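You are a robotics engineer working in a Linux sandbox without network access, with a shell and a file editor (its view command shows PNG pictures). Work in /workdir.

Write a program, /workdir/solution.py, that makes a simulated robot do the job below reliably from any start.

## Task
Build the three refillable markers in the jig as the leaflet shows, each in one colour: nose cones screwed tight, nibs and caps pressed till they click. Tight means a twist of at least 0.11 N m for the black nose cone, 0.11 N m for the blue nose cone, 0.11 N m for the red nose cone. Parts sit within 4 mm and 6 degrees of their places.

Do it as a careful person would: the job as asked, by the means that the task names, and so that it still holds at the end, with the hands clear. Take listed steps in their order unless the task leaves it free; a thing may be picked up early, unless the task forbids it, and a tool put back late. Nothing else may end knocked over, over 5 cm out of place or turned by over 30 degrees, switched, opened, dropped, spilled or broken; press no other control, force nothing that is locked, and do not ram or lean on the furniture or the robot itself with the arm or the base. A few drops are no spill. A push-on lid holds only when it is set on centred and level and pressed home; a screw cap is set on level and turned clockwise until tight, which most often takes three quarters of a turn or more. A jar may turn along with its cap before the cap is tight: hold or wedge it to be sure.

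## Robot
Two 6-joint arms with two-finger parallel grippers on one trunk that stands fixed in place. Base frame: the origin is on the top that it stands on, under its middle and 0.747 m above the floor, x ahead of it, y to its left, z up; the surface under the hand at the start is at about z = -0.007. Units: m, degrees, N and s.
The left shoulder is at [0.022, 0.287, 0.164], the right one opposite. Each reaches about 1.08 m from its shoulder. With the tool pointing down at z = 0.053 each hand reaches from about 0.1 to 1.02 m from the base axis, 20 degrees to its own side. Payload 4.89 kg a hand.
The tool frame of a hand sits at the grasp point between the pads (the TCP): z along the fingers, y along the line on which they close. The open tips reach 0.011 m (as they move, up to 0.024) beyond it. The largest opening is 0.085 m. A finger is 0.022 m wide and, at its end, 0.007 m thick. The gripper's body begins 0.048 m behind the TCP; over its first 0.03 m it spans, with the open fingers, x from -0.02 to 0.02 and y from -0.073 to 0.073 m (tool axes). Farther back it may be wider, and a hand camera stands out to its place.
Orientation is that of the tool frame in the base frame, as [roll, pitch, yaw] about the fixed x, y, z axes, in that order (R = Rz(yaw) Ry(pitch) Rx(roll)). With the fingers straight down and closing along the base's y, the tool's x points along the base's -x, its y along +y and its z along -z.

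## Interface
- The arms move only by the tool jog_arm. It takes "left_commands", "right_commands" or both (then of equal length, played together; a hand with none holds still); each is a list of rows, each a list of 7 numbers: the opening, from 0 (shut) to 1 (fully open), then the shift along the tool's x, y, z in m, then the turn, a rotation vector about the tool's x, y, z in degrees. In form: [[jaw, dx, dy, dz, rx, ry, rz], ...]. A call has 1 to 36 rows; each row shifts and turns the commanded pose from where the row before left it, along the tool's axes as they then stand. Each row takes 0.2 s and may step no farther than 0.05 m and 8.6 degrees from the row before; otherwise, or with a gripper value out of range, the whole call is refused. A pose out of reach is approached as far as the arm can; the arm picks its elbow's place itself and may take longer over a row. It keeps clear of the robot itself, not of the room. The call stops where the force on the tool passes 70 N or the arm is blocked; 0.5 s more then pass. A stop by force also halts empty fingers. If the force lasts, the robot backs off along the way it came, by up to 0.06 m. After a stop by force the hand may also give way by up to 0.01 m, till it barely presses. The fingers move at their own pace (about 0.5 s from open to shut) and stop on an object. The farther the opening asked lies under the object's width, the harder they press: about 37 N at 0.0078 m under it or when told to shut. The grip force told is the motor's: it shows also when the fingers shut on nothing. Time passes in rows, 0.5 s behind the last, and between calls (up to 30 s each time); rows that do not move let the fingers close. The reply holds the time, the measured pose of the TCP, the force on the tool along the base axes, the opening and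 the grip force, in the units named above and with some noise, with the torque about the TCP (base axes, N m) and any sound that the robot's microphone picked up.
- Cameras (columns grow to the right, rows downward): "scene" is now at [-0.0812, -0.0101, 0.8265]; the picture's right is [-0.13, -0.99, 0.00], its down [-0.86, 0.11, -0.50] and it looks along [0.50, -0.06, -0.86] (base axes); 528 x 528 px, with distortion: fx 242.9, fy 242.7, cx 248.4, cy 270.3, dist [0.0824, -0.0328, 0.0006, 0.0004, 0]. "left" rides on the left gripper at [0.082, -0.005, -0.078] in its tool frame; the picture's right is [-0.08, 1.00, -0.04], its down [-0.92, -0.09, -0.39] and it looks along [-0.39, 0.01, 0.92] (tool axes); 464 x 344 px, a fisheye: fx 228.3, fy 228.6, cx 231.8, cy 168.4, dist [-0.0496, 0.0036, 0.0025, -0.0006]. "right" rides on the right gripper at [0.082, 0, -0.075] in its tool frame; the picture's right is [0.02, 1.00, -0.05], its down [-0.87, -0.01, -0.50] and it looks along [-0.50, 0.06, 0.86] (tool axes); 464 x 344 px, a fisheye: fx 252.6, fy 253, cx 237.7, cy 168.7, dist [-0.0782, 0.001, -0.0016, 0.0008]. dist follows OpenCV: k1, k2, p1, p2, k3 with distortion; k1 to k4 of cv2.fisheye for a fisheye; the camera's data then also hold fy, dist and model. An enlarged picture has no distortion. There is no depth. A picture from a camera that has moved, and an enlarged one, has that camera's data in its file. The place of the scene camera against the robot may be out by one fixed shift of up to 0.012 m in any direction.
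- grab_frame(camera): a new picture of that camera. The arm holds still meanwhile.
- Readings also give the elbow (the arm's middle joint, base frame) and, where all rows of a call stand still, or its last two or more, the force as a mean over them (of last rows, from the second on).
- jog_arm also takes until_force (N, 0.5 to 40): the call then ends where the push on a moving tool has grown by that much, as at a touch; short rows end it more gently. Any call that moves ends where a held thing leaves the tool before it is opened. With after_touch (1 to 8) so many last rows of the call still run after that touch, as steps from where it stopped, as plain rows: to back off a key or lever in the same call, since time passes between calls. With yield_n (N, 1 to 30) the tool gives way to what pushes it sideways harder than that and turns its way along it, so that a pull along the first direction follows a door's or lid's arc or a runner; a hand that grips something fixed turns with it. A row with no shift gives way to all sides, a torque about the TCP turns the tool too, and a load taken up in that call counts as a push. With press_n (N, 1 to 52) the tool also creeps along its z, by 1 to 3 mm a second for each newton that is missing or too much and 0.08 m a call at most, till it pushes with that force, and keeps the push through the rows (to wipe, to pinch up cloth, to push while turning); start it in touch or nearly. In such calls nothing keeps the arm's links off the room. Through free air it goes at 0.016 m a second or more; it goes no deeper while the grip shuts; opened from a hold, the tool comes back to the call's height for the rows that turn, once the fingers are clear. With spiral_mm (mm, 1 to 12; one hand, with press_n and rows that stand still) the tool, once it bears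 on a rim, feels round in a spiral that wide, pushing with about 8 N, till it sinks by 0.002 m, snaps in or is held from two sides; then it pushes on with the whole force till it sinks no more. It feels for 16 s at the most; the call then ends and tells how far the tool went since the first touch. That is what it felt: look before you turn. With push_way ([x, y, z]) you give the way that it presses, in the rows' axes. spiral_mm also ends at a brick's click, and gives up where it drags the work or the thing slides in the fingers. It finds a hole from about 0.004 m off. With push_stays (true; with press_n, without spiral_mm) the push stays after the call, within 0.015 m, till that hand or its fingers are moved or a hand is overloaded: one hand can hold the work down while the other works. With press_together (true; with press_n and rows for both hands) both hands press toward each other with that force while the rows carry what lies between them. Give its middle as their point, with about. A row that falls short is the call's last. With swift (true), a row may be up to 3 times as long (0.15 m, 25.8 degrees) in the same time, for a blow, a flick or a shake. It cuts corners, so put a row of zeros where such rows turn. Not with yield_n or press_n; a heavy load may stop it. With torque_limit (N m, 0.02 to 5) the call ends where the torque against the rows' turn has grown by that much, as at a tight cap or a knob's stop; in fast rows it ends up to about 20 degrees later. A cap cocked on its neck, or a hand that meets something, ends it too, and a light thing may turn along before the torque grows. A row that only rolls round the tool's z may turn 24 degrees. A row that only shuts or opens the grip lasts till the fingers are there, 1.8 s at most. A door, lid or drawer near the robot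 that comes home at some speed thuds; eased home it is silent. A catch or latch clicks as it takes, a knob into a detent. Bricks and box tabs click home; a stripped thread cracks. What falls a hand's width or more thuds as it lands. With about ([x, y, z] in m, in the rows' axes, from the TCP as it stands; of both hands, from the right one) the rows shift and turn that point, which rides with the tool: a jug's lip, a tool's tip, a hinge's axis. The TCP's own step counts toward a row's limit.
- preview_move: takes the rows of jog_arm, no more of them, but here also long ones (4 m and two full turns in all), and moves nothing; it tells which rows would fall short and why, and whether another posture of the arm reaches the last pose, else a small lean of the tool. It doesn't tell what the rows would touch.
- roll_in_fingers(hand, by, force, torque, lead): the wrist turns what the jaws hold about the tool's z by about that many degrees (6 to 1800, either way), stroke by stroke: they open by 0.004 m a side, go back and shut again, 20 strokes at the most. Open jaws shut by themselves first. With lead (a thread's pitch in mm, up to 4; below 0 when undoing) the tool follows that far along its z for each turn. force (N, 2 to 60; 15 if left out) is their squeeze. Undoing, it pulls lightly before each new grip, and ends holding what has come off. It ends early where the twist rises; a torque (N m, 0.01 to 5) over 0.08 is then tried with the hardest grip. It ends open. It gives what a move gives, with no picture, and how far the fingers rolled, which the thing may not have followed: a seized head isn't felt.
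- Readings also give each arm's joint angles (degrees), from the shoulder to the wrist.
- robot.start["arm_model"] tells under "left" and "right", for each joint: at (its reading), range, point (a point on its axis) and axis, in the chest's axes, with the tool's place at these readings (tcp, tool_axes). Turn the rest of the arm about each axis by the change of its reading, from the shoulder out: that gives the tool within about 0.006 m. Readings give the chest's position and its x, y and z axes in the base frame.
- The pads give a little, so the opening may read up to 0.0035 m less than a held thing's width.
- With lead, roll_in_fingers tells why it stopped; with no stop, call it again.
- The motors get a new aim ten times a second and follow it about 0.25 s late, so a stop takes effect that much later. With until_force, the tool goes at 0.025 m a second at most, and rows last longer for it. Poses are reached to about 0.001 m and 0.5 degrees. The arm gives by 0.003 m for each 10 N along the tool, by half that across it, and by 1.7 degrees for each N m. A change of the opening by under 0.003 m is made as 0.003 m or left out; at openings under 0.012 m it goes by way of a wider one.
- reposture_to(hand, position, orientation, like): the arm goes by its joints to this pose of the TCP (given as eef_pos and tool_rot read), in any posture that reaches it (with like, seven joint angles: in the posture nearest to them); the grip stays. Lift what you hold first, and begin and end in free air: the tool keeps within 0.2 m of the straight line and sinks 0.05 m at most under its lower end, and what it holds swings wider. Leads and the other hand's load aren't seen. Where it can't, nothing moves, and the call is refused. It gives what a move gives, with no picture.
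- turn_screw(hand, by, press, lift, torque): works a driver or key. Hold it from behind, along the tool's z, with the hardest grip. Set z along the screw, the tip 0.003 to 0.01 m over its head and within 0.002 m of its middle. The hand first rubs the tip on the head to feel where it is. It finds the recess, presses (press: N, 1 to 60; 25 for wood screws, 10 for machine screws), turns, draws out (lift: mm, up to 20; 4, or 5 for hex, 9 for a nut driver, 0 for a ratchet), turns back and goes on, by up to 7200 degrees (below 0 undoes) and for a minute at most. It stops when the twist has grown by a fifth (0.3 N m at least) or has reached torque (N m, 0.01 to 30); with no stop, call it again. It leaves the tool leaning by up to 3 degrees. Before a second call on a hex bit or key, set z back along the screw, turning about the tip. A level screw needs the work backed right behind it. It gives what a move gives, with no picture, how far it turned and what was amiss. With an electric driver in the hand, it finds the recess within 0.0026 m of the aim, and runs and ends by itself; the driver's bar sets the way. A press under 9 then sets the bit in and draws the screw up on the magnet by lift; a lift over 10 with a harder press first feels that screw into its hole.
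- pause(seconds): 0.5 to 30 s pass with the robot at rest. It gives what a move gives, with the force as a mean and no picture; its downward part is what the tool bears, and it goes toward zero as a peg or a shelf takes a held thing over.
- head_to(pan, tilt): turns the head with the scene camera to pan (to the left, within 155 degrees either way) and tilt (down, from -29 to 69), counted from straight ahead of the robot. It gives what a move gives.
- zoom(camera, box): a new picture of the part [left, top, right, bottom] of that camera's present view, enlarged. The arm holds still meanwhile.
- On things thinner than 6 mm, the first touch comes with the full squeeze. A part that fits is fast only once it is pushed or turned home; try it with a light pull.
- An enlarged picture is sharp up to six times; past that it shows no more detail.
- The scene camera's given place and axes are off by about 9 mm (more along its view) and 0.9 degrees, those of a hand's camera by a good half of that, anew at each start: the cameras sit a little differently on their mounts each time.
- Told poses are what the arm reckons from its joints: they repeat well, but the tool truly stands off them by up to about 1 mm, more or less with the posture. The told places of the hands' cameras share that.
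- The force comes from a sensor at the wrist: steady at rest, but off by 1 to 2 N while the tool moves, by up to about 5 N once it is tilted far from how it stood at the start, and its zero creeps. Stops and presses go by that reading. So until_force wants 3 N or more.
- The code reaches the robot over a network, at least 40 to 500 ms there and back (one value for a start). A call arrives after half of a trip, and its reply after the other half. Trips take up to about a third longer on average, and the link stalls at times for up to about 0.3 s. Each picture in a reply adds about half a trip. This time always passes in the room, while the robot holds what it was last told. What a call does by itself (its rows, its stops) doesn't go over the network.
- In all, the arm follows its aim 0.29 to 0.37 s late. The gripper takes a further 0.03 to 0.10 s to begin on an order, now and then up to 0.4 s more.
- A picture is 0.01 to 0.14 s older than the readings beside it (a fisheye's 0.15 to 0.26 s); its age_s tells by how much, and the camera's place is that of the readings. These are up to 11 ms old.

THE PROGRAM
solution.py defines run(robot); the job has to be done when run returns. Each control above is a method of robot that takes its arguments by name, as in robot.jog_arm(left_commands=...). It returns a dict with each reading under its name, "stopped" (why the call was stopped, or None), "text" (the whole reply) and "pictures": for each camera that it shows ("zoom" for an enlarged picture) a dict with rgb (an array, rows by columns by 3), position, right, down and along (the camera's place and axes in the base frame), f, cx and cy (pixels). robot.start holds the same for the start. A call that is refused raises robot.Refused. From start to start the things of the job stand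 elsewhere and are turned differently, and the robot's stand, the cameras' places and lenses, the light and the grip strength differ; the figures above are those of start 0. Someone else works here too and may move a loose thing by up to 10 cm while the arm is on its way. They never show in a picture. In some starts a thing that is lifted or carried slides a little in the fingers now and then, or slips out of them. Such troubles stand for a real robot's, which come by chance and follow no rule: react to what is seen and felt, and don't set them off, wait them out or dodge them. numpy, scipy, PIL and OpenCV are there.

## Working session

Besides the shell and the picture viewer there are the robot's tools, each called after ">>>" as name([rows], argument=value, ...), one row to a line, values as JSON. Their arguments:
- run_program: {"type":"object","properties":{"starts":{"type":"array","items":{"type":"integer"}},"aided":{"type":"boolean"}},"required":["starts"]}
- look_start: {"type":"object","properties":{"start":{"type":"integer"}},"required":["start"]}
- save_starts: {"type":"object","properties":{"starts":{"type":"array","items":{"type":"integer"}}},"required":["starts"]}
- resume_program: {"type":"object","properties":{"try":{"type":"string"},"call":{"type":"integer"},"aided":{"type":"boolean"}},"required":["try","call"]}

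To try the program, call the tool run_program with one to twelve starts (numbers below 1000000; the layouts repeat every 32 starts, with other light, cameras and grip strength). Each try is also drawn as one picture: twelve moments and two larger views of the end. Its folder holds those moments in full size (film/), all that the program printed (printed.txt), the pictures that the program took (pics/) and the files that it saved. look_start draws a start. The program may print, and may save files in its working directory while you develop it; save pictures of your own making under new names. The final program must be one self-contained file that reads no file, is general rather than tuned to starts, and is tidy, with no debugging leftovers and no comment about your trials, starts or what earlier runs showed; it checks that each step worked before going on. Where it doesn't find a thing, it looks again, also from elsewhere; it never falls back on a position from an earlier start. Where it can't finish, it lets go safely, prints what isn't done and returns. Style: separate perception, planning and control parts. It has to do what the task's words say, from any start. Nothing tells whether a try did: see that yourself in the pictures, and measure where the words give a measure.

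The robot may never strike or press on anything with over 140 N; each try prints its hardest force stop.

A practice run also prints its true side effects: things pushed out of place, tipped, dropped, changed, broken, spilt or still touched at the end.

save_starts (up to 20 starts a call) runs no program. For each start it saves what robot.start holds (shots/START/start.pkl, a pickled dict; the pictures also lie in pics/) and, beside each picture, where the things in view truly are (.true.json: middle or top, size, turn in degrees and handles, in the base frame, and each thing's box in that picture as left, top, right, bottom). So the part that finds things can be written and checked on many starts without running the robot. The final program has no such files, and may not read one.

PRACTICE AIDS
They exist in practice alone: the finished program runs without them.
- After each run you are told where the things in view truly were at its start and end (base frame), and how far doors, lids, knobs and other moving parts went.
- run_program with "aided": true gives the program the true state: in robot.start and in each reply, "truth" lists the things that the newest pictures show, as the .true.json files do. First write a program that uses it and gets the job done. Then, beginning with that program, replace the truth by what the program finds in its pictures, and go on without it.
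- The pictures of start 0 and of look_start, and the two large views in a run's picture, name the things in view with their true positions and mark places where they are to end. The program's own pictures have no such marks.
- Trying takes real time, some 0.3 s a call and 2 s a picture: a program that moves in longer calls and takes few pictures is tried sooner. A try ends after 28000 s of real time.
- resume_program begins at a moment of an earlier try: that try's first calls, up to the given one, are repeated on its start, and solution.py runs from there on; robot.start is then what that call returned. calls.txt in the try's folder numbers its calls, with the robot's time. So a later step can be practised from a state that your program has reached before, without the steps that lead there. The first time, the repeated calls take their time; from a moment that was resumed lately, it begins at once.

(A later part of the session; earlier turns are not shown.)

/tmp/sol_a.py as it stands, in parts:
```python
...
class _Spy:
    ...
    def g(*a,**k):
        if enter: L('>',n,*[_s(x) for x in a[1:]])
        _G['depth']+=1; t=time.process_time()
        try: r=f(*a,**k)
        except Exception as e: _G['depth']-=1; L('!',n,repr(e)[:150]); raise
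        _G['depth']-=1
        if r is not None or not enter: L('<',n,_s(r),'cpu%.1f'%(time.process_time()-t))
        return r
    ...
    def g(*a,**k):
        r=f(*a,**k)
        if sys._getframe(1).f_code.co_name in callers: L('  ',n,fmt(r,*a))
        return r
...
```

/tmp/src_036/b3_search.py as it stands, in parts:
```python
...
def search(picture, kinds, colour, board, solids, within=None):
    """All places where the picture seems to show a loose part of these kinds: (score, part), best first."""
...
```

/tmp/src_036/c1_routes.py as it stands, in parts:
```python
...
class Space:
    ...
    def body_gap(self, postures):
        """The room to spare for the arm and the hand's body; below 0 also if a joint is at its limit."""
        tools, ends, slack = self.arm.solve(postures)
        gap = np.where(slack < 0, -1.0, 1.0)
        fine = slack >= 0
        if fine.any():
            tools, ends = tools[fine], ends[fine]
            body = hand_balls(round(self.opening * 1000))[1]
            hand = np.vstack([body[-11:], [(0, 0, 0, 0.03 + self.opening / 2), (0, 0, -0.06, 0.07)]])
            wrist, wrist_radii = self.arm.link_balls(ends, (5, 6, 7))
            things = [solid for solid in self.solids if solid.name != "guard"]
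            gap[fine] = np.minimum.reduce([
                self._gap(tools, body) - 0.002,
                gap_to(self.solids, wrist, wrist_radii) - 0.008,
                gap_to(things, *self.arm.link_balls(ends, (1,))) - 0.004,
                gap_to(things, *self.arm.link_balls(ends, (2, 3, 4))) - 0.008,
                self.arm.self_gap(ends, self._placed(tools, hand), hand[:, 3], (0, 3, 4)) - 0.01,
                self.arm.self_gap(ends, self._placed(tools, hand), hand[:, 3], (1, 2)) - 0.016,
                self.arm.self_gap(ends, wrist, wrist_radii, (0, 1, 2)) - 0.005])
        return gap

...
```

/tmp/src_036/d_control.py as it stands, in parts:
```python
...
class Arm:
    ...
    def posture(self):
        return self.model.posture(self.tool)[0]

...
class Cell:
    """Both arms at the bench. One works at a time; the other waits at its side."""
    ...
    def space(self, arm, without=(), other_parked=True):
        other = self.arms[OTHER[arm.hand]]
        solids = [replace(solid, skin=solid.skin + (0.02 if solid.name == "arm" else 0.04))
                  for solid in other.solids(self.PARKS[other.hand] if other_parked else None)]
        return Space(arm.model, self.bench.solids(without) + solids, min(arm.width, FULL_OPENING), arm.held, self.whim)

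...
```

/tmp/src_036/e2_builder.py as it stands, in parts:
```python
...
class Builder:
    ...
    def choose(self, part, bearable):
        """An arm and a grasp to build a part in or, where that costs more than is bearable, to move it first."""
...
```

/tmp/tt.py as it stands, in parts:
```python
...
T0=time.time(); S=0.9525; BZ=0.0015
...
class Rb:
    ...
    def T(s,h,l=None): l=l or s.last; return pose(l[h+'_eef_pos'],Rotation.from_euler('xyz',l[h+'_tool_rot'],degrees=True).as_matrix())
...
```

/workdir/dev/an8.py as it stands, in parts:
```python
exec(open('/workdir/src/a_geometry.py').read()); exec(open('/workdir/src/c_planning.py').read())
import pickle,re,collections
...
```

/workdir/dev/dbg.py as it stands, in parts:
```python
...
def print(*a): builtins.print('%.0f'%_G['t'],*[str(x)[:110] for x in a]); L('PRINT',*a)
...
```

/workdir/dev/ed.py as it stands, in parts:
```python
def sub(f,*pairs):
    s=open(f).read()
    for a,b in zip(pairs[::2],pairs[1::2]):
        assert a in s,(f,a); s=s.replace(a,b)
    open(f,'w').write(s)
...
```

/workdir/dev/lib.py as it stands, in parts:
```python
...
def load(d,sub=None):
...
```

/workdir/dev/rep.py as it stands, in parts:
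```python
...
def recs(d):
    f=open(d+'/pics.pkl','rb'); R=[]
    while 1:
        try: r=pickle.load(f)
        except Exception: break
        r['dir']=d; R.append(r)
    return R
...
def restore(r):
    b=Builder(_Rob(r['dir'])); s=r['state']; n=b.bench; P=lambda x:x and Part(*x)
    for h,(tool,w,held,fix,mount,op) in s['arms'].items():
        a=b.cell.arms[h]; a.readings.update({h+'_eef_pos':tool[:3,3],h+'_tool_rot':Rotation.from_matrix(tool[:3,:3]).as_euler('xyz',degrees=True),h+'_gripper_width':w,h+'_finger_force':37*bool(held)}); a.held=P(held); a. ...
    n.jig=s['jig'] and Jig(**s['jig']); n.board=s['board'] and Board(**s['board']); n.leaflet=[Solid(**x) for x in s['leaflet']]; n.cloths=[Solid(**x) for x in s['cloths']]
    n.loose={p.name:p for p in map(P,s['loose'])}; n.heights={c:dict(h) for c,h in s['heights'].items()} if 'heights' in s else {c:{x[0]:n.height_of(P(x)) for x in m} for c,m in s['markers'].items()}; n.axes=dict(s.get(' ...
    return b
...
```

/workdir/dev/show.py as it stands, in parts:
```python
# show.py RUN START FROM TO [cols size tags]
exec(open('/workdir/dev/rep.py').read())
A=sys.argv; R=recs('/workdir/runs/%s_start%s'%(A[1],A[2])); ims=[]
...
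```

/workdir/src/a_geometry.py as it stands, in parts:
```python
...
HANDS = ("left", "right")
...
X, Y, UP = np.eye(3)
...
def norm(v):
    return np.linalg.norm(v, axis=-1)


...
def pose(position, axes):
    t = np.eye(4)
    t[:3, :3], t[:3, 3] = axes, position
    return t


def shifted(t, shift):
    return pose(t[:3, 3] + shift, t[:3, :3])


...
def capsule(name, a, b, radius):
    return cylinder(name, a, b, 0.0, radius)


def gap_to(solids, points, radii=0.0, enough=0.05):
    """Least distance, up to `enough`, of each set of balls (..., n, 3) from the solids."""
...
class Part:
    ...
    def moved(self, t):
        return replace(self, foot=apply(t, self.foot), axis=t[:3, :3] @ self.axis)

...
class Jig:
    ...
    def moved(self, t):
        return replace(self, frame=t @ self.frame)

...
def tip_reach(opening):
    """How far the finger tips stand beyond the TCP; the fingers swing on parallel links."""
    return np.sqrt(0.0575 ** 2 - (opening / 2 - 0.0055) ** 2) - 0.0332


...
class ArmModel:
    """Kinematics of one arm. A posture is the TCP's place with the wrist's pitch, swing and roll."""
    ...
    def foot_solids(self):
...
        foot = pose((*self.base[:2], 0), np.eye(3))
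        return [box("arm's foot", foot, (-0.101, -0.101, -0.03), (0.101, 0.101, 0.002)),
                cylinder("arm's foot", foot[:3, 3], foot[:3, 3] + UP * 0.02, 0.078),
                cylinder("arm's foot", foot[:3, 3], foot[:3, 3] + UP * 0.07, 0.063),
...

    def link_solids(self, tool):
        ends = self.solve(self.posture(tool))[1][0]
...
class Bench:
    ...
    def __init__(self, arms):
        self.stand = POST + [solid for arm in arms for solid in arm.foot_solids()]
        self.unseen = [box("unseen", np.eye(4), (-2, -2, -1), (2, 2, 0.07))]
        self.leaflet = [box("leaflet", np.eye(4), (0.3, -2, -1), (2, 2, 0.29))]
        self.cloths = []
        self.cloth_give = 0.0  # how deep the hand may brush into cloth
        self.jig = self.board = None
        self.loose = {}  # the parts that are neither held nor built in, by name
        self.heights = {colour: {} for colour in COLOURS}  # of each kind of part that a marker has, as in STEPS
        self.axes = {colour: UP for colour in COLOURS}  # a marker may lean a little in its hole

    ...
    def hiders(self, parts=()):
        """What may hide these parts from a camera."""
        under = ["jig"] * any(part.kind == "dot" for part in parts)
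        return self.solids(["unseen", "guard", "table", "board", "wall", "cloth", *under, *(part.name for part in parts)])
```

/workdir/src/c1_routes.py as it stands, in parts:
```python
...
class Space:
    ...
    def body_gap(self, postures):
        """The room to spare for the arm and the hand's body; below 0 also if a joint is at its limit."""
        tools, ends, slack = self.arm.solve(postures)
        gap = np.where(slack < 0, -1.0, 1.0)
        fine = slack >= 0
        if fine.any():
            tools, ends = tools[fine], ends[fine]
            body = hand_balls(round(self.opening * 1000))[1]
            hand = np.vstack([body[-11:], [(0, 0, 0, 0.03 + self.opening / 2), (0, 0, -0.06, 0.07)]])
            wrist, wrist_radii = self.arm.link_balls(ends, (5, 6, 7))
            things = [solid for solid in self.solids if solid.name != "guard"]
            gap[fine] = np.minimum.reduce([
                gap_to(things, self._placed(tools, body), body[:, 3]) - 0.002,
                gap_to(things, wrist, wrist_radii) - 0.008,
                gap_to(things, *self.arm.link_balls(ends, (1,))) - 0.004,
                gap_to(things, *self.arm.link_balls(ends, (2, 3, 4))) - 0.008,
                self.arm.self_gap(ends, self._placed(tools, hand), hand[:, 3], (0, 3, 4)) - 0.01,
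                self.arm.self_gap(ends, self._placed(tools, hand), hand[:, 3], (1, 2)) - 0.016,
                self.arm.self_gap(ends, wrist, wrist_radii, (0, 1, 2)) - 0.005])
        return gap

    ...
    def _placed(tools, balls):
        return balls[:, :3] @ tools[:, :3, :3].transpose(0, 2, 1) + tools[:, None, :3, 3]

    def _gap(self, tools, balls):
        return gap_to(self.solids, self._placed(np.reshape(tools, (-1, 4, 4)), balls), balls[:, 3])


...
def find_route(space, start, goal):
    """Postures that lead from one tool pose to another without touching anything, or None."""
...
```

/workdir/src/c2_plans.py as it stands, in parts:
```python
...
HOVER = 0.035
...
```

```bash
cd /workdir && export OMP_NUM_THREADS=1 && python3 - <<'EOF'
exec(open('dev/ed.py').read())
sub('src/d_control.py','(0.02 if solid.name == "arm" else 0.04)','(0.013 - 0.002 * self.whim if solid.name == "arm" else 0.04)')
EOF
for s in 6 31; do grep -h -o '"name": "[a-z]* barrel"[^}]*' shots/$s/*/000_scene.true.json shots/$s/*scene.true.json 2>/dev/null | head -3 | cut -c1-150; done; grep -h "best_set.*barrel" runs/031_start6/log.txt runs/036_start38/log.txt | cut -c1-200
cat > /tmp/t47.py <<'EOF'
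exec(open('/workdir/dev/rep.py').read())
r=[r for r in recs('/workdir/runs/036_start63') if r.get('n')==30][0]
for d in ((0,0,0),(0,0.005,0),(-.005,0.01,0),(0,0,-.01),(0,0.008,-.01)):
  for whim in (0,2):
    b=restore(r); M=pose(d,np.eye(3)); n=b.bench; n.loose={k:p.moved(M) for k,p in n.loose.items()}; n.jig=replace(n.jig,frame=M@n.jig.frame); n.board=replace(n.board,frame=M@n.board.frame); b.cell.whim=whim
    part=n.loose['blue barrel']; t=time.time(); arm,g=b.choose(part,3.5)
    print(d,whim,arm and arm.hand,g and (round(g.cost,1),g.opening,arm.model.posture(g.tool).round(3),g.lay_at is not None and g.lay_at[:3,3]),round(time.time()-t,1))
    if g:
        sp=replace(b.cell.space(arm),opening=g.opening); rt=find_route(sp,Cell.PARKS[arm.hand],shifted(g.tool,UP*HOVER)); print('   route',rt is not None); break
EOF
timeout 500 python3 /tmp/t47.py
```

```text
"name": "black barrel", "centre": [0.146, 0.217, 0.021], "size": [0.026, 0.026, 0.1], "yaw": 104.0, "tilt": 90, "foot_top_z": [0.009, 0.034], "box": [
"name": "blue barrel", "centre": [0.162, 0.154, 0.021], "size": [0.026, 0.026, 0.1], "yaw": 104.0, "tilt": 90, "foot_top_z": [0.009, 0.034], "box": [2
"name": "red barrel", "centre": [0.131, 0.28, 0.021], "size": [0.026, 0.026, 0.1], "yaw": 103.0, "tilt": 90, "foot_top_z": [0.009, 0.034], "box": [177
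"name": "black barrel", "centre": [0.152, 0.169, 0.027], "size": [0.025, 0.025, 0.097], "yaw": 99.0, "tilt": 90, "foot_top_z": [0.015, 0.04], "box": [
"name": "blue barrel", "centre": [0.132, 0.293, 0.027], "size": [0.025, 0.025, 0.097], "yaw": 99.0, "tilt": 90, "foot_top_z": [0.015, 0.04], "box": [1
"name": "red barrel", "centre": [0.142, 0.231, 0.027], "size": [0.025, 0.025, 0.097], "yaw": 99.0, "tilt": 90, "foot_top_z": [0.015, 0.04], "box": [17
  78.8 #44      best_set black cartridge 1.18 [0.312 0.192 0.059] black barrel 0.97 [0.146 0.217 0.021]
  78.8 #44      best_set blue cartridge 1.17 [0.297 0.253 0.059] blue barrel 1.08 [0.162 0.154 0.021]
  78.8 #44      best_set red barrel 1.17 [0.131 0.28  0.021] red cartridge 1.11 [0.282 0.317 0.059]
  92.0 #43      best_set black cartridge 1.19 [0.312 0.191 0.059] black barrel 1.01 [0.146 0.216 0.021]
  92.0 #43      best_set blue cartridge 1.19 [0.297 0.253 0.059] blue barrel 1.16 [0.162 0.153 0.021]
  92.0 #43      best_set red barrel 1.22 [0.131 0.279 0.021] red cartridge 1.10 [0.282 0.317 0.059]
(0, 0, 0) 0 None None 0.8
(0, 0, 0) 2 right (np.float64(6.0), np.float64(0.029467212562831885), array([[  0.117,   0.287,   0.045, -19.922, -23.32 , -71.857]]), False) 1.2
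   route True
(0, 0.005, 0) 0 None None 0.7
(0, 0.005, 0) 2 None None 0.8
(-0.005, 0.01, 0) 0 None None 0.7
(-0.005, 0.01, 0) 2 None None 0.7
(0, 0, -0.01) 0 None None 0.7
(0, 0, -0.01) 2 right (np.float64(8.1), np.float64(0.029467212562831885), array([[  0.121,   0.288,   0.035, -20.092, -23.176, -71.427]]), False) 3.7
   route True
(0, 0.008, -0.01) 0 None None 0.7
(0, 0.008, -0.01) 2 None None 0.7
```

```bash
cd /workdir && export OMP_NUM_THREADS=1 && cat > /tmp/t48.py <<'EOF'
exec(open('/workdir/dev/rep.py').read())
from scipy.optimize import minimize
import re
O=[(o,w) for run,w in(('037',.085),('038',.025)) for o in pickle.load(open(f'/workdir/runs/{run}_start63/probe.pkl','rb')) if 'other' not in o[-1].split(';')[0]]
op=np.array([w for o,w in O]); O=[o for o,w in O]
y=np.array(['in reach' in o[-1] for o in O]); T=np.array([o[3] for o in O]); T0=T.copy(); B=np.array([(0.06,0.42 if o[1]=='left' else -0.42,0) for o in O]); T[:,:3,3]-=B
def dist(a,b,z0):
    P=np.stack([np.column_stack([0*op,s*(op/2+a),tip_reach(op)-b]) for s in(1,-1)],1); W=np.einsum('nij,nmj->nmi',T[:,:3,:3],P)+T[:,None,:3,3]; return norm(W-UP*z0).min(1)
f=lambda x:np.minimum(dist(x[0],x[1],x[2])-x[3],dist(x[4],x[5],x[2])-x[6])
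f1=lambda x:dist(x[0],x[1],x[2])-x[3]
for F,x in((f1,[0,.03,.05,.124]),(f,[0,.01,.05,.115,.01,.04,.115])):
    for s in(.004,.002): x=minimize(lambda x:np.log1p(np.logaddexp(0,-np.where(y,1,-1)*F(x)/s)).mean(),x,method='BFGS').x
    v=F(x); print(x.round(4),((v>0)!=y).sum())
    for w in(.085,.025): m=op==w; print(w,np.sort(v[m&y])[:6].round(3),np.sort(v[m&~y])[-12:].round(3))
st=pickle.load(open('/workdir/shots/4/start.pkl','rb')); M={h:ArmModel(st['arm_model'][h],np.array(st['chest position'])) for h in HANDS}
for i in np.flatnonzero(~y&(v>0.005)): o=O[i]; print(o[0],o[1],op[i],v[i].round(3),round(o[4],3),M[o[0]].posture(o[3]).round(3),re.search('short by [^;]*',o[-1])[0])
EOF
timeout 500 python3 /tmp/t48.py
```

```text
[0.0002 0.0269 0.0562 0.1198] 139
0.085 [-0.01  -0.009 -0.007 -0.006 -0.006 -0.005] [0.004 0.004 0.004 0.004 0.006 0.006 0.007 0.007 0.007 0.011 0.012 0.034]
0.025 [-0.007 -0.005 -0.005 -0.003 -0.002 -0.002] [0.003 0.003 0.004 0.004 0.005 0.006 0.006 0.012 0.018 0.029 0.048 0.049]
[-0.0004  0.014   0.0539  0.1135  0.0143  0.0708  0.1223] 129
0.085 [-0.013 -0.009 -0.007 -0.006 -0.006 -0.006] [0.004 0.004 0.004 0.004 0.004 0.004 0.004 0.004 0.005 0.007 0.008 0.037]
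0.025 [-0.007 -0.004 -0.003 -0.002 -0.002 -0.002] [0.002 0.002 0.003 0.003 0.004 0.004 0.005 0.005 0.005 0.017 0.02  0.032]
left left 0.085 0.037 0.002 [[  0.19    0.494   0.02   44.674   1.21  -71.47 ]] short by 0.01 m and 5.0 degrees
left left 0.085 0.008 0.001 [[ 0.075  0.276  0.025 38.851  4.29  76.523]] short by 0.008 m and 2.0 degrees
right left 0.085 0.007 0.02 [[   0.097    0.295    0.059  -27.539   -0.539 -117.674]] short by 0.004 m and 0.0 degrees
left left 0.025 0.005 0.01 [[  0.121   0.304   0.041  35.06   19.295 -65.685]] short by 0.004 m and 0.0 degrees
right left 0.025 0.017 0.009 [[  0.175   0.284   0.025  -8.964 -31.264 -39.417]] short by 0.009 m and 1.0 degrees
right left 0.025 0.02 0.008 [[  0.196   0.302   0.03  -16.318 -27.948 -43.482]] short by 0.005 m and 0.0 degrees
right right 0.025 0.032 0.022 [[  0.035  -0.264   0.042  24.827 -33.654 -74.476]] short by 0.078 m and 14.0 degrees
```

```bash
cd /workdir && export OMP_NUM_THREADS=1 && python3 - <<'EOF'
exec(open('dev/ed.py').read())
sub('src/a_geometry.py',''',
                capsule("guard", foot[:3, 3] + UP * 0.05, foot[:3, 3] + UP * 0.051, 0.1)]
''',''']

    def guard_gap(self, tools, opening):
        """How far the pads are from the ball round either arm's foot that the robot keeps them out of."""
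        pads = [tools @ (0, side * opening / 2, tip_reach(opening) - 0.027, 1) for side in (1, -1)]
        feet = [(self.base[0], side * self.base[1], 0.056) for side in (1, -1)]
        return np.min([norm(pad[:, :3] - foot) for pad in pads for foot in feet], 0) - 0.123
''','''        """The arm's foot, and the guard around it that the robot lets no finger into."""
''','','"unseen", "guard", ','"unseen", ')
sub('src/c1_routes.py','''            things = [solid for solid in self.solids if solid.name != "guard"]
''','',"gap_to(things, self._placed(tools, body), body[:, 3]) - 0.002,","self._gap(tools, body) - 0.002,\n                self.arm.guard_gap(tools, self.opening),","gap_to(things,","gap_to(self.solids,")
EOF
grep -n guard src/*.py; timeout 500 python3 /tmp/t47.py
```

```text
src/a_geometry.py:498:    def guard_gap(self, tools, opening):
src/c1_routes.py:40:                self.arm.guard_gap(tools, self.opening),
(0, 0, 0) 0 right (np.float64(4.9), np.float64(0.029467212562831885), array([[  0.111,   0.286,   0.044, -21.864, -38.484, -74.796]]), False) 1.4
   route True
(0, 0.005, 0) 0 None None 0.8
(0, 0.005, 0) 2 None None 0.8
(-0.005, 0.01, 0) 0 None None 0.8
(-0.005, 0.01, 0) 2 None None 0.8
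(0, 0, -0.01) 0 right (np.float64(2.8), np.float64(0.037467212562831885), array([[  0.113,   0.286,   0.035, -21.032, -30.902, -73.495]]), False) 1.5
   route True
(0, 0.008, -0.01) 0 None None 0.7
(0, 0.008, -0.01) 2 None None 0.7
```

```bash
cd /workdir && cat src/e1_scout.py; grep -n "black cone" runs/036_start33/log.txt | sed -E 's/ +/ /g' | cut -c1-210 | head -40
```

```text
# ======================================================================================
# The job
# ======================================================================================

# Views of the jig that tell how a hand's camera sits: heading (inward), tilt and distance.
CALIBRATION_VIEWS = [(20, 0, 0.33), (-60, 15, 0.17), (-30, -20, 0.2), (60, 25, 0.17), (90, -20, 0.2),
                     (0, 30, 0.17), (140, 0, 0.2), (30, 0, 0.24)]
# Strips across the board (its y in millimetres) in which parts are looked for first, and the strips beside them.
STRIPS = {"right": (-130, -370), "left": (90, 290)}
OUTER_STRIPS = (-580, 520)


class Scout:
    """Takes the cameras to where they are needed, and keeps the bench up to date."""

    def __init__(self, cell):
        self.cell, self.bench = cell, cell.bench
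        self.last_seen = {}  # where each lost part was, by name
        self.dead_ends = []  # guesses that a closer look did not bear out

    def arms_for(self, point):
        """Both arms, first the one that is nearer to the point or at work already."""
        return sorted(self.cell.arms.values(), key=lambda arm: norm(point - arm.model.base) + 0.3 * self.cell.parked(arm))

    def take_view(self, arms, points, views, hiders=(), prefer=None):
        """Takes a camera to the best of the views (cost, heading, tilt, distance) of the points; returns its arm.

        `prefer` gives a further cost for each direction from the points to the camera.
        """
        middle, best = points.mean(0), (np.inf, None, None)
        for arm in arms:
            mount = arm.camera.mount
            tools = np.array([view_pose(mount, middle, *view[1:], 25 if view[3] < 0.3 else 15) for view in views])
            costs = np.array([view[0] for view in views], float) + 0.8 * (arm is not arms[0])
            if prefer is not None:
                costs += prefer(unit((tools @ mount)[:, :3, 3] - middle))
            cost, tool = plan_view(self.cell.space(arm), mount, arm.posture, tools, costs, points, list(hiders))
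            best = min(best, (cost, arm, tool), key=lambda view: view[0])
            if best[0] < 1.5:
                break
        cost, arm, tool = best
        if arm is None:
            raise Trouble("no camera gets to see the place")
        self.cell.go(arm, tool, FULL_OPENING)
        return arm

    def look_closely(self, points, radius, hiders, prefer):
        views = [(4 * (distance - 0.17), heading, tilt, distance) for heading in range(0, 360, 20)
                 for tilt in (35, 20, 5, -15) for distance in (0.17, 0.22, 0.29)]
        arm = self.take_view(self.arms_for(points.mean(0)), points, views, hiders + self.bench.cloths, prefer)
        return self.cell.picture(arm, points.mean(0), radius)

    def look_over(self, point, arms=None):
        """Two pictures from high above that show a strip of the table, from front to back."""
        views = [(3 * abs(np.cos(np.radians(heading))) + abs(tilt) / 30, heading, tilt, 0.45)
                 for heading in range(0, 360, 15) for tilt in (0, -15, 15, -30)]
        arm = self.take_view(arms or self.arms_for(point), point[None], views)
        return [self.cell.picture(arm, point + side * arm.tool[:3, 1], 0.17) for side in (-0.125, 0.125)]

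    def set_jig(self, jig):
        self.bench.jig, self.bench.board = jig, Board(jig.frame, jig.scale)

    def find_jig(self):
        """Finds the jig roughly, with the head's camera or else a hand's, and the leaflet that stands behind it."""
        cell, still = self.cell, np.eye(4)
        cell.robot.head_to(pan=-8, tilt=60)
        head = Camera(cell.robot, "scene", cell.robot.grab_frame(camera="scene")["pictures"]["scene"], still)
        aims = np.array([(0.35, -0.03, 0.04), (0.35, -0.18, 0.04), (0.35, 0.12, 0.04), (0.5, -0.03, 0.04)])
        pictures = itertools.chain((head.enlarge(still, aim, radius, []) for radius in (0.24, 0.17) for aim in aims),
                                   (picture for aim in aims for picture in self.look_over(aim)))
        dots = next(filter(None, (find_dots(picture, Jig.HEIGHT) for picture in pictures)), None)
        if dots is None:
            raise Trouble("the jig is nowhere to be seen")
        self.set_jig(Jig.under([dot.foot for dot in dots], [dot.colour for dot in dots]))
        board = self.bench.board
        self.bench.leaflet = [board.box("leaflet", (130, -110, 0), (400, 520, 300))]
        if self.bench.unseen:
            self.bench.unseen.append(board.box("unseen", (32, 168, 0), (66, 342, 115)))
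        return [head.enlarge(still, aim, radius, cell.blockers()) for aim, radius in
                ((dots[1].foot, 0.17), (board.point(130, 220, 100), 0.33))]

    def calibrate_hand(self, arm, doubt):
        """Looks at the jig from several sides, which tells both how the camera sits and where the jig is."""
        camera, rough, sightings = arm.camera, self.bench.jig, []
        for heading, tilt, distance in CALIBRATION_VIEWS:
            views = [(abs(off) / 30 + 2 * (1 - share) + 20 * more, heading * (1 if arm.hand == "right" else -1) + off,
                      tilt * share, distance + more) for off in range(-30, 31, 15) for share in (1, 0.5, 0) for more in (0, 0.04)]
            middle = self.bench.jig.dots[1].foot
            try:
                self.take_view([arm], middle[None], views)
            except Trouble:
                continue
            picture = self.cell.picture(arm, middle, 0.115)
            dots = find_dots(picture, middle[2])
            if dots:
                sightings.append(sighting(picture, dots, camera.fix))
                camera.fix, jig = calibrate(sightings, rough, doubt, camera.told_mount[:3, 3])
                self.set_jig(jig)
            if len(sightings) == 5:
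                return
        if len(sightings) < 3:
            raise Trouble(f"the {arm.hand} hand's camera does not see the jig")

    def place_leaflet(self, of_jig, of_leaflet):
        dots = find_dots(of_jig, self.bench.jig.dots[1].foot[2])
        if dots:
            fix = calibrate([sighting(of_jig, dots, np.eye(4))], self.bench.jig, 1e-5, of_jig.place)[0]
            of_leaflet = of_leaflet.corrected(fix)
        frame = find_leaflet(of_leaflet, self.bench.board)
        if frame is not None:
            self.bench.leaflet = [replace(solid, skin=0.002 if dots else 0.015) for solid in leaflet_solids(frame)]

    def jig_is_in_place(self):
        dots = self.bench.jig.dots
        points, hiders = np.vstack([dot.surface() for dot in dots]), self.bench.hiders(dots)
        picture = self.look_closely(points, 0.115, hiders, lambda ways: 3 * (1 - ways[:, 2]))
        fit = fit_outlines(dots, [picture], freedom((0.002, 0.002, 0), 0), 0.003, hiders)
        return fit.match > 0.5 and norm(fit.motion[:3, 3]) < 0.002

    def survey(self):
        """Finds the jig, the leaflet, the duster and as many of the loose parts as show from above."""
        bench, pictures, from_head = self.bench, [], None
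        if bench.unseen or not self.jig_is_in_place():
            self.cell.clear_the_view()
            from_head = self.find_jig()
        for hand, doubt in (("right", 0.02), ("left", 0.001)):
            arm = self.cell.arms[hand]
            if from_head:
                self.calibrate_hand(arm, doubt)
                self.place_leaflet(*from_head)
            pictures += [picture for y in STRIPS[hand] for picture in self.look_over(bench.board.point(20, y, 0), [arm])]
        bench.cloths, bench.loose, bench.unseen = find_cloths(pictures, bench.board), {}, []
        for kinds in (("barrel", "cartridge"), ("cone", "cap", "nib")):
            for colour in COLOURS:
                leads = self.leads(pictures, [kind for kind in kinds if kind not in bench.heights[colour]], colour)
                bench.loose.update({part.name: part for part in best_set(leads)})

    def leads(self, pictures, kinds, colour, doubted=()):
        """Where the pictures seem to show parts of these kinds: (score, part), best first.

        The places of known parts are left out, but for the doubted ones, which may have been mistaken.
        """
        board, hiders = self.bench.board, self.bench.hiders(doubted)
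        ways = [way for kind in kinds for way in racked(kind, colour, board)]
        found = [assess(way, [picture], resting_freedom(way), hiders, 0.004)
                 for way in ways for picture in pictures if picture.shows(way.centre)]
        found = [(score + 0.3, part) for score, part in found if score > 0.3]
        kinds = [kind for kind in kinds if not any(part.kind == kind and score > 0.75 for score, part in found)]
        found += [lead for picture in pictures if kinds for lead in search(picture, kinds, colour, board, hiders)]
        taken = [part for part in self.bench.parts() if part not in doubted]
        return sorted((lead for lead in found if not any(overlap(lead[1], part) for part in taken)), key=lambda f: -f[0])

    def inspect(self, part):
        """Looks at a loose part from two sides: (the part as it lies, the pictures), or None if it isn't there."""
        board, hiders, pictures = self.bench.board, self.bench.hiders([part]), []

        def prefer(ways):
            costs = 0.5 * (ways[:, 2] < 0.6) + sum(apart(ways, picture.place - part.centre) for picture in pictures)
            end_wanted = part.kind == "cap" and not any(facing(part, picture) > 0.45 for picture in pictures)
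            return costs + end_wanted * 6 * np.clip(0.55 - np.abs(ways @ part.axis), 0, 1)

        for least in (0.25, 0.45 - 0.04 * self.cell.whim):
            points = part.surface()
            pictures.append(self.look_closely(points[points[:, 2] > part.centre[2] - 0.003], 0.025 + part.length / 2, hiders, prefer))
            score, part = locate(part, pictures, board, hiders)
            if score < least:
                return None
        twin = {"cone": "cap", "cap": "cone"}.get(part.kind)
        if twin and locate(replace(part, kind=twin), pictures, board, hiders)[0] > score + 0.05:
            return None
        turned = part.kind == "cap" and wrong_way_round(part, max(pictures, key=lambda picture: facing(part, picture)))
        return flipped(part) if turned else part, pictures

    def lose(self, name, place):
        self.bench.loose.pop(name, None)
        self.last_seen[name] = np.r_[place[:2], self.bench.board.frame[2, 3]]

    def find(self, kind, colour):
        """Finds a loose part, where it was or else wherever it has got to: (part, close pictures of it)."""
        bench, name = self.bench, f"{colour} {kind}"
        for guess in self.guesses(kind, colour):
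            known = bench.loose
            bench.loose = {name: guess, **{part.name: part for part in known.values() if not overlap(part, guess)}}
            try:
                found = self.inspect(guess)
            except Trouble:
                found = None
            if found:
                bench.loose[name] = found[0]
                return found
            bench.loose = known
            self.dead_ends.append(guess)
        self.dead_ends = []
        raise Trouble(f"the {name} is nowhere to be seen")

    def guesses(self, kind, colour):
        bench, name = self.bench, f"{colour} {kind}"
        if name in bench.loose:
            known = bench.loose[name]
            self.lose(name, known.centre)
            yield known
        near = self.last_seen.get(name, bench.board.frame[:3, 3])
        strips = [bench.board.point(20, y, 0) for y in (*STRIPS["right"], *STRIPS["left"], *OUTER_STRIPS)]
        strips.sort(key=lambda point: norm(point - near))
        for point in [near, *strips, *(point + off for off in ([-0.14, 0.1, 0], [0.12, -0.06, 0]) for point in strips)]:
            try:
                pictures = self.look_over(point)
            except Trouble:
                continue
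            doubted = [part for part in bench.loose.values() if part.colour == colour]
            for score, guess in self.leads(pictures, [kind], colour, doubted):
                least = 0.65 if any(overlap(guess, part) for part in doubted) else 0.45
                if score > least and not any(end.name == name and overlap(end, guess) for end in self.dead_ends):
                    yield guess

    def confirm(self, arm, part, pictures):
        """A last look at a part from just above it; returns how it lies against what was thought."""
        board, hiders = self.bench.board, self.bench.hiders([part])
        picture = self.cell.picture(arm, part.centre, 0.015 + part.length / 2)
        free = freedom((0.0015, 0.0015, 0.0005), (0.5, 0.5, 2))
        motion = fit_outlines([part], pictures + [picture], free, 0.002, hiders).motion
        if fit_outlines([part.moved(motion)], [picture], free / 10, 0.0005, hiders).match < 0.5 - 0.1 * self.cell.whim:
            raise Trouble(f"the {part.name} is no longer where it was")
        return motion

    def see_held(self, arm):
        """Notes how the part sits in the fingers now, and makes sure that it is the right way round."""
        part, hiders = arm.held.moved(arm.tool), self.bench.hiders()
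        picture = self.cell.picture(arm, part.centre, 0.012 + part.length / 2)
        score, seen = fit_held(part, picture, arm.tool, hiders)
        if not arm.squeezes or score < 0.22 - 0.05 * self.cell.whim:
            raise Trouble("it does not sit well in the fingers")
        if (part.kind == "nib" and fit_held(flipped(part), picture, arm.tool, hiders)[0] > score + 0.1
                or part.kind == "cap" and facing(seen, picture) > 0.55 and wrong_way_round(seen, picture)):
            raise Trouble("it is the wrong way round in the fingers")
        arm.held = seen.moved(np.linalg.inv(arm.tool))

    def landmarks(self, colour):
        """What the next part of a marker is lined up with, points on it that should show, and what may hide it."""
        bench = self.bench
        marker, dots = bench.marker(colour), bench.jig.dots
        if not marker:
            return dots, dots[bench.jig.colours.index(colour)].surface() + UP * 0.001, bench.hiders(dots)
        if len(marker) == 1:
            mouth = replace(bench.in_marker("mouth", colour, MOUTH_HEIGHT), colour="black")
            return [mouth], mouth.surface(), bench.hiders(marker)
        points = marker[-1].surface()
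        return marker, points[points[:, 2] > marker[-1].top[2] - 0.03], bench.hiders(marker)

    def see_target(self, arm, colour):
        """Looks past the held part at the place where it is to go; returns how far to the side of the plan that is."""
        parts, points, hiders = self.landmarks(colour)
        picture = self.cell.picture(arm, points.mean(0), 0.045)
        across_view = freedom((0.001, 0.001, 0), 0, axes_about(unit(picture.place - points.mean(0))))
        fit = fit_outlines(parts, [picture], across_view, 0.002, hiders + arm.held.moved(arm.tool).solids())
        return fit.motion[:3, 3] * [1, 1, 0] * (fit.match > 0.45)

    def see_marker(self, colour):
        """Whether the last part of a marker shows on it, from two sides or else two more; notes how the marker leans."""
        bench, pictures = self.bench, []
        (*below, last), points, hiders = self.landmarks(colour)

        def prefer(ways):
            return 3 * np.abs(ways[:, 2] - 0.55) + sum(apart(ways, p.place - points.mean(0)) for p in pictures)

        for _ in range(2):
            for _ in range(2):
                pictures.append(self.look_closely(points, 0.055, hiders, prefer))
            fit = fit_outlines([last], pictures[-2:], freedom(0.0012, 0), 0.003, hiders + solids_of(below))
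            if fit.match > 0.6:
                bench.axes[colour] = unit(last.moved(fit.motion).top - bench.jig.floor(colour))
            if fit.match > 0.36:
                return True
        return False
57: 75.2 #42 best_set black nib 0.84 [ 0.494 -0.295 -0.004] black cap 0.80 [ 0.405 -0.111 0.013] black cone 0.78 [ 0.497 -0.31 0.014]
622: 806.4 #390 > inspect <black cone [ 0.4974 -0.3103 0.0139] ax[-0.33 -0.94 0. ] err[ 1.4 -1.3 0.9] tilt90>
626: 817.0 #393 locate [0.7163 <black cone [ 0.5 -0.3063 0.0056] ax[-0.33 -0.94 0. ] err[ 4. 2.7 -7.4] tilt90>]
629: 821.9 #395 locate [0.4271 <black cone [ 0.4987 -0.3063 0.0061] ax[-0.29 -0.96 0. ] err[ 2.7 2.7 -6.9] tilt90>]
635: 826.3 #398 > inspect <black cone [ 0.4058 -0.1103 0.0139] ax[-0.9 0.43 0. ] err[-90.2 198.7 0.9] tilt90>
638: 831.8 #400 locate [0.5066 <black cone [ 0.404 -0.1098 0.0138] ax[-0.89 0.46 -0. ] err[-92. 199.2 0.8] tilt90>]
641: 836.2 #402 locate [0.4362 <black cone [ 0.4046 -0.11 0.0139] ax[-0.92 0.39 -0. ] err[-91.4 199. 0.9] tilt90>]
662: 858.1 #414 > inspect <black cone [-0.0156 0.3316 0.0054] ax[-0.97 -0.24 0. ] err[-511.6 640.6 -7.6] tilt90>
667: 878.9 #418 locate [0.2662 <black cone [-0.0282 0.3374 0.0053] ax[-0.99 -0.14 -0. ] err[-524.2 646.4 -7.7] tilt90>]
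670: 883.3 #420 locate [0.1772 <black cone [-0.0252 0.3299 0.0054] ax[ 1. -0.01 0. ] err[-521.2 638.9 -7.6] tilt90>]
714: 949.4 #447 > inspect <black cone [0.4089 0.8297 0.0053] ax[-0.27 -0.96 0. ] err[ -87.1 1138.7 -7.7] tilt90>
717: 954.0 #449 locate [0.2277 <black cone [0.4099 0.8475 0.0102] ax[ 0.01 0. -1. ] err[ -86.1 1156.5 -2.8] tilt90>]
729: 966.5 #456 > inspect <black cone [ 0.1572 -0.4142 0.0053] ax[0.21 0.98 0. ] err[-338.8 -105.2 -7.7] tilt90>
733: 976.7 #459 locate [0.3405 <black cone [ 0.1561 -0.3887 0.0053] ax[0.22 0.98 0. ] err[-339.9 -79.7 -7.7] tilt90>]
736: 980.5 #461 locate [0.214 <black cone [ 0.1524 -0.3896 0.0053] ax[-0.02 -1. -0. ] err[-343.6 -80.6 -7.7] tilt90>]
753:1001.7 #471 > inspect <black cone [0.1568 0.3472 0.0053] ax[0.19 0.98 0. ] err[-339.2 656.2 -7.7] tilt90>
756:1010.3 #473 locate [0.1334 <black cone [0.1233 0.3405 0.0046] ax[-0.23 0.92 -0.33] err[-372.7 649.5 -8.4] tilt90>]
762:1014.4 #476 ! add Trouble('the black cone is nowhere to be seen')
763:1014.4 #476 PRINT black cone: the black cone is nowhere to be seen
771:1023.0 #480 > inspect <black cone [ 0.4959 -0.312 0.0053] ax[-0.32 -0.95 -0. ] err[-0.1 -3. -7.7] tilt90>
774:1029.9 #482 locate [0.6982 <black cone [ 0.497 -0.307 0.0059] ax[-0.3 -0.95 0.01] err[ 1. 2. -7.1] tilt90>]
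777:1037.5 #484 locate [0.7061 <black cone [ 0.4961 -0.3091 0.0139] ax[-0.32 -0.95 -0. ] err[ 0.1 -0.1 0.9] tilt90>]
779:1037.5 #484 < inspect [<black cone [ 0.4961 -0.3091 0.0139] ax[-0.32 -0.95 -0. ] err[ 0.1 -0.1 0.9] tilt90> [pic131 pic132]] cpu2.9
780:1037.5 #484 > reach right <G c2.2 m6.0 w28 > <black cone [ 0.4961 -0.3091 0.0139] ax[-0.32 -0.95 -0. ] err[ 0.1 -0.1 0.9] tilt90> [pic131 pic132]
782:1044.0 #485 > confirm right <black cone [ 0.4961 -0.3091 0.0139] ax[-0.32 -0.95 -0. ] err[ 0.1 -0.1 0.9] tilt90> [pic131 pic132]
784:1044.0 #486 fit_outlines 0.73 n236 [-0.2 -0. -0.1] <black cone [ 0.496 -0.3092 0.0137] ax[-0.32 -0.95 -0. ] err[-0. -0.2 0.7] tilt90>
785:1044.0 #486 fit_outlines 0.81 n80 [-0. -0. -0.] <black cone [ 0.496 -0.3092 0.0137] ax[-0.33 -0.95 -0. ] err[ 0. -0.2 0.7] tilt90>
791:1049.7 #489 > lift right <G c2.2 m6.0 w28 > <black cone [ 0.496 -0.3092 0.0137] ax[-0.32 -0.95 -0. ] err[-0. -0.2 0.7] tilt90>
803:1061.7 #495 fit_held [0.9202 <black cone [0.3776 0.1136 0.1468] ax[-0.01 -0. 1. ] err[-0.4 -0.4 -0.2] tilt1>] was err[-0.6 -0.4 0.3] tilt1
812:1074.4 #502 < let_go <black cone [0.3764 0.1132 0.1166] ax[-0.01 -0.01 1. ] err[ -1.6 -0.8 -30.4] tilt1> cpu0.0
814:1074.4 #502 > screw <black cone [0.3767 0.1132 0.1166] ax[-0.01 -0.01 1. ] err[ -1.3 -0.8 -30.4] tilt1>
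859:1171.4 #545 fit_outlines 0.92 n150 [ 0.4 0.7 -0.4] <black cone [0.3772 0.114 0.1117] ax[-0.01 -0.01 1. ] err[ 0.2 -0. -0.3] tilt0>
1131:1489.2 #695 fit_outlines 0.83 n54 [ 0.7 -0. -0.5] <black cone [0.3779 0.1138 0.1116] ax[-0.01 -0. 1. ] err[ 0.9 -0.2 -0.4] tilt0>
1339:1734.6 #810 locate [0.4098 <black cone [ 0.4087 -0.1065 0.0139] ax[ 0.95 -0.33 -0. ] err[ 31.7 -221.5 -98.1] tilt0>]
1371:1782.9 #827 locate [0.5255 <black cone [ 0.446 -0.1307 0.0131] ax[-0.49 -0.87 0. ] err[ 69. -245.7 -98.9] tilt0>]
```

```bash
cd /workdir && sed -n '1,165p' src/b3_search.py
```

```text
def find_leaflet(picture, board):
    """The frame of the leaflet, which stands behind the board, from its grid and its title; None if it doesn't show."""
    green = np.log(picture.rgb[..., 1] + 8)
    lines = np.clip(cv2.morphologyEx(green, cv2.MORPH_BLACKHAT, disc(5)) / 0.05 - 0.3, 0, 1)
    lines = cv2.GaussianBlur(lines, (0, 0), 1.0) - cv2.GaussianBlur(lines, (0, 0), 4.0)
    letters = np.clip(cv2.morphologyEx(green, cv2.MORPH_BLACKHAT, disc(9)) / 0.3 - 0.3, 0, 1)
    letters = np.minimum(cv2.GaussianBlur(letters, (0, 0), 4.0), 0.3) - 0.1
    pixels = np.moveaxis(np.mgrid[:len(green), :len(green.T)][::-1], 0, -1)[::4, ::4]
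    clear = picture.shows(picture.place + picture.ray(pixels) * norm(board.frame[:3, 3] - picture.place))
    clear = cv2.resize(clear.astype(np.float32), green.shape[::-1])
    clear[[0, -1]] = clear[:, [0, -1]] = 0
    clues = replace(picture, rgb=np.dstack([lines * clear, letters * clear, clear]))
    grid = [(0, y, z) for y in np.arange(-2, 3) * 0.101 for z in np.linspace(0.012, 0.266, 16)]
    grid += [(0, y, z) for y in np.linspace(-0.195, 0.195, 24) for z in (0.007, 0.139, 0.271)]
    title = [(0, y, 0.285) for y in np.linspace(-0.185, 0.195, 40)]
    marks = apply(LEAFLET_FACE, grid + title)
    best = (0.0, board.frame @ pose((0.255, 0.2, board.table - board.frame[2, 3]), np.eye(3)))
    for span, step, turns in (((0.06, 0.13), 0.002, np.arange(-7, 8.0)), ((0.003, 0.003), 0.0005, (-0.5, 0, 0.5))):
        shifts = np.mgrid[-span[0]:span[0]:step, -span[1]:span[1]:step, 0:1].reshape(3, -1).T @ board.frame[:3, :3].T
        for frame in [best[1] @ pose((0, 0, 0), turn(UP, degrees)) for degrees in turns]:
            found = clues.sample(picture.project(apply(frame, marks) + shifts[:, None]))
            scores = found[:, :len(grid), 0].mean(1) + 0.5 * found[:, len(grid):, 1].mean(1)
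            best = max(best, (scores.max(), shifted(frame, shifts[scores.argmax()])), key=lambda b: b[0])
    return best[1] if best[0] > 0.25 else None


def find_cloths(pictures, board):
    """Yellow cloth on the table, as a few discs that cover it."""
    step = 0.004
    ground = apply(board.frame, np.moveaxis(np.mgrid[-0.35:0.38:step, -0.72:0.5:step, 0:1], 0, -1)[:, :, 0])
    votes = np.zeros(ground.shape[:2])
    for picture in pictures:
        votes += picture.shows(ground, board.racks()) * np.sign(tint(picture.sample(picture.project(ground)), "yellow") - 0.6)
    cloth = cv2.morphologyEx((votes > 0).astype(np.uint8), cv2.MORPH_CLOSE, disc(5))
    depth, solids = ndimage.distance_transform_edt(cloth) * step, []
    while depth.max() > 0.012 and len(solids) < 10:
        middle, radius = ground[np.unravel_index(depth.argmax(), depth.shape)], depth.max()
        solids.append(cylinder("cloth", middle - UP * 0.01, middle + UP * min(0.055, 0.008 + radius), radius))
        depth[norm(ground - middle) + depth < radius + 0.02] = 0
    return solids


def attitudes(kind, colour, scale, place):
    """The ways in which a loose part may rest on the ground at a place."""
    part = Part(kind, colour, scale, place, UP)
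    rests = [(part.radius, direction(heading)) for heading in range(0, 180 if kind == "cartridge" else 360, 12)]
    if kind in ("cone", "cap"):
        rests += [(part.length / 2, UP), (part.length / 2, -UP)]
    return [part.placed(place + UP * height, axis) for height, axis in rests]


def resting_freedom(part, shift=0.003):
    """A resting part may slide and turn, but hardly sink or tip."""
    if abs(part.axis[2]) > 0.9:
        return freedom((shift, shift, 0.0004), (1, 1, 0))
    return freedom((shift, shift, 0.0004), (0, 0.3, 10), turn(UP, heading_of(part.axis)))


def flipped(part):
    return part.placed(part.centre, -part.axis)


def slide_onto(part, clues, pixels, middle):
    """Slides a part over the ground to the pixel at which its outline meets the most edges: (score, part)."""
    anchor = part.at(part.length / (4 if part.kind == "barrel" else 2))
    part = replace(part, foot=part.foot + clues.on_level(middle, anchor[2]) - anchor)
    points, normals, coloured = outline(part, clues)
    rim = clues.project(points[coloured]) - middle
    scores = (np.sum(clues.sample(pixels[:, None] + rim)[..., :2] * normals[coloured], -1).mean(1)
              + 0.5 * clues.sample(pixels[:, None] + 0.7 * rim)[..., 2].mean(1))
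    start, end = clues.on_level([middle, pixels[scores.argmax()]], anchor[2])
    return scores.max(), replace(part, foot=part.foot + end - start)


def search(picture, kinds, colour, board, solids, within=None):
    """All places where the picture seems to show a loose part of these kinds: (score, part), best first."""
    level = board.frame[2, 3] + 0.008
    size = picture.pixel_size(picture.focus)
    mask = cv2.morphologyEx(colour_masks(picture)[colour], cv2.MORPH_CLOSE, disc(0.007 / size))
    fall = -np.stack(np.gradient(cv2.GaussianBlur(tint(picture.rgb, colour), (0, 0), 0.0007 / size))[::-1], -1)
    fall /= (norm(fall) + 80 * size)[..., None]
    clues = replace(picture, rgb=np.dstack([fall, mask]).astype(np.float32))
    every, found = max(1, int(0.0013 / size)), []
    for kind in kinds:
        window, share = {"nib": (0.006, 0.85), "cartridge": (0.01, 0.7)}.get(kind, (0.022, 0.5))
        labels, count = ndimage.label(ndimage.uniform_filter(mask.astype(float), int(window / size) | 1) > share)
        for label in range(1, count + 1):
            pixels = np.argwhere(labels[::every, ::every] == label)[:, ::-1] * every
            places = picture.on_level(pixels, level)
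            pixels = pixels[picture.shows(places, solids) & (within is None or within.distance(places) < 0)]
            if not len(pixels):
                continue
            pixels, middle = pixels[::1 + len(pixels) // 900], np.median(pixels, 0)
            for ground in board.levels_near(picture.on_level(middle, level)):
                shapes = attitudes(kind, colour, board.scale, np.r_[picture.on_level(middle, level)[:2], ground])
                guesses = sorted((slide_onto(part, clues, pixels, middle) for part in shapes), key=lambda g: -g[0])
                guesses = [part for score, part in guesses[:3] if score > 0.65]
                found += [assess(part, [picture], resting_freedom(part), solids, 0.0015)
                          for part in guesses + [flipped(part) for part in guesses[:1]]]
    return sorted(found, key=lambda f: -f[0])


def overlap(a, b):
    cores = [part.at(np.linspace(0.2, 0.8, 7) * part.length) for part in (a, b)]
    return norm(cores[0][:, None] - cores[1]).min() < 0.7 * (a.radius + b.radius)


def best_set(found, least=0.45):
    """Of scored guesses, one part of each kind at most, such that none overlap and the sum is the highest."""
    choices = {}
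    for score, part in sorted(found, key=lambda f: -f[0]):
        rivals = choices.setdefault(part.kind, [])
        if score > least and len(rivals) < 4 and not any(overlap(part, other) for _, other in rivals):
            rivals.append((score * (0.5 if part.kind == "nib" else 1), part))
    sets = ([c for c in chosen if c] for chosen in itertools.product(*(c + [None] for c in choices.values())))
    apart = (s for s in sets if not any(overlap(a[1], b[1]) for a, b in itertools.combinations(s, 2)))
    return [part for _, part in max(apart, key=lambda s: sum(score for score, _ in s))]


def racked(kind, colour, board):
    """The ways in which a barrel may lie in the cradles, or a cartridge stand in the rack."""
    part = Part(kind, colour, board.scale, UP, UP)
    if kind == "cartridge":
        return [replace(part, foot=board.point(board.RACK_X, y, board.RACK_FLOOR)) for y in board.SLOTS]
    return [part.placed(board.point(board.CRADLE_X, y, board.CRADLE_Z), way * board.frame[:3, 0])
            for y in board.SLOTS for way in (1, -1) if kind == "barrel"]


def filled(part, picture, solids):
    """The share of the part's coloured face that has its colour in the picture."""
    points, _, coloured = outline(part, picture)
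    face = np.linspace(points[coloured].mean(0), points[coloured], 7)[2:-1].reshape(-1, 3)
    face = face[picture.shows(face + unit(picture.place - part.centre) * 0.002, solids)]
    columns, rows = np.rint(picture.project(face)).astype(int).T
    return colour_masks(picture)[part.colour][rows, columns].sum() / max(len(face), 40)


def assess(part, pictures, free, solids, reach=0.002):
    """Fits a guess to the pictures: (score, part)."""
    fit = fit_outlines([part], pictures, free, reach, solids)
    part = part.moved(fit.motion)
    colour = np.mean([filled(part, picture, solids) for picture in pictures])
    return fit.match * min(1, 0.45 + fit.count / (85 * len(pictures)), 0.3 + colour), part


def locate(part, pictures, board, solids):
    """Where close pictures show a loose part that is expected about here: (score, part)."""
    near = cylinder("", part.centre - UP, part.centre + UP, 0.015 + part.length / 2)
    guesses = [part, flipped(part)]
    for picture in pictures:
        guesses += [guess for _, guess in search(picture, [part.kind], part.colour, board, solids, near)[:2]]
    score, best = max((assess(guess, pictures, resting_freedom(guess), solids, 0.003) for guess in guesses),
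                      key=lambda found: found[0])
    propped = [assess(guess, pictures, freedom(0.004, 10), solids, 0.004) for guess in (best, flipped(best))]
    score, best = max([(score, best)] + [(score - 0.12, guess) for score, guess in propped], key=lambda found: found[0])
    return score, flipped(best) if best.kind == "cartridge" and best.axis[2] < 0 else best


def facing(part, picture):
    """How squarely the picture shows one end of the part, from 0 to 1."""
    return abs(unit(picture.place - part.centre) @ part.axis)
```

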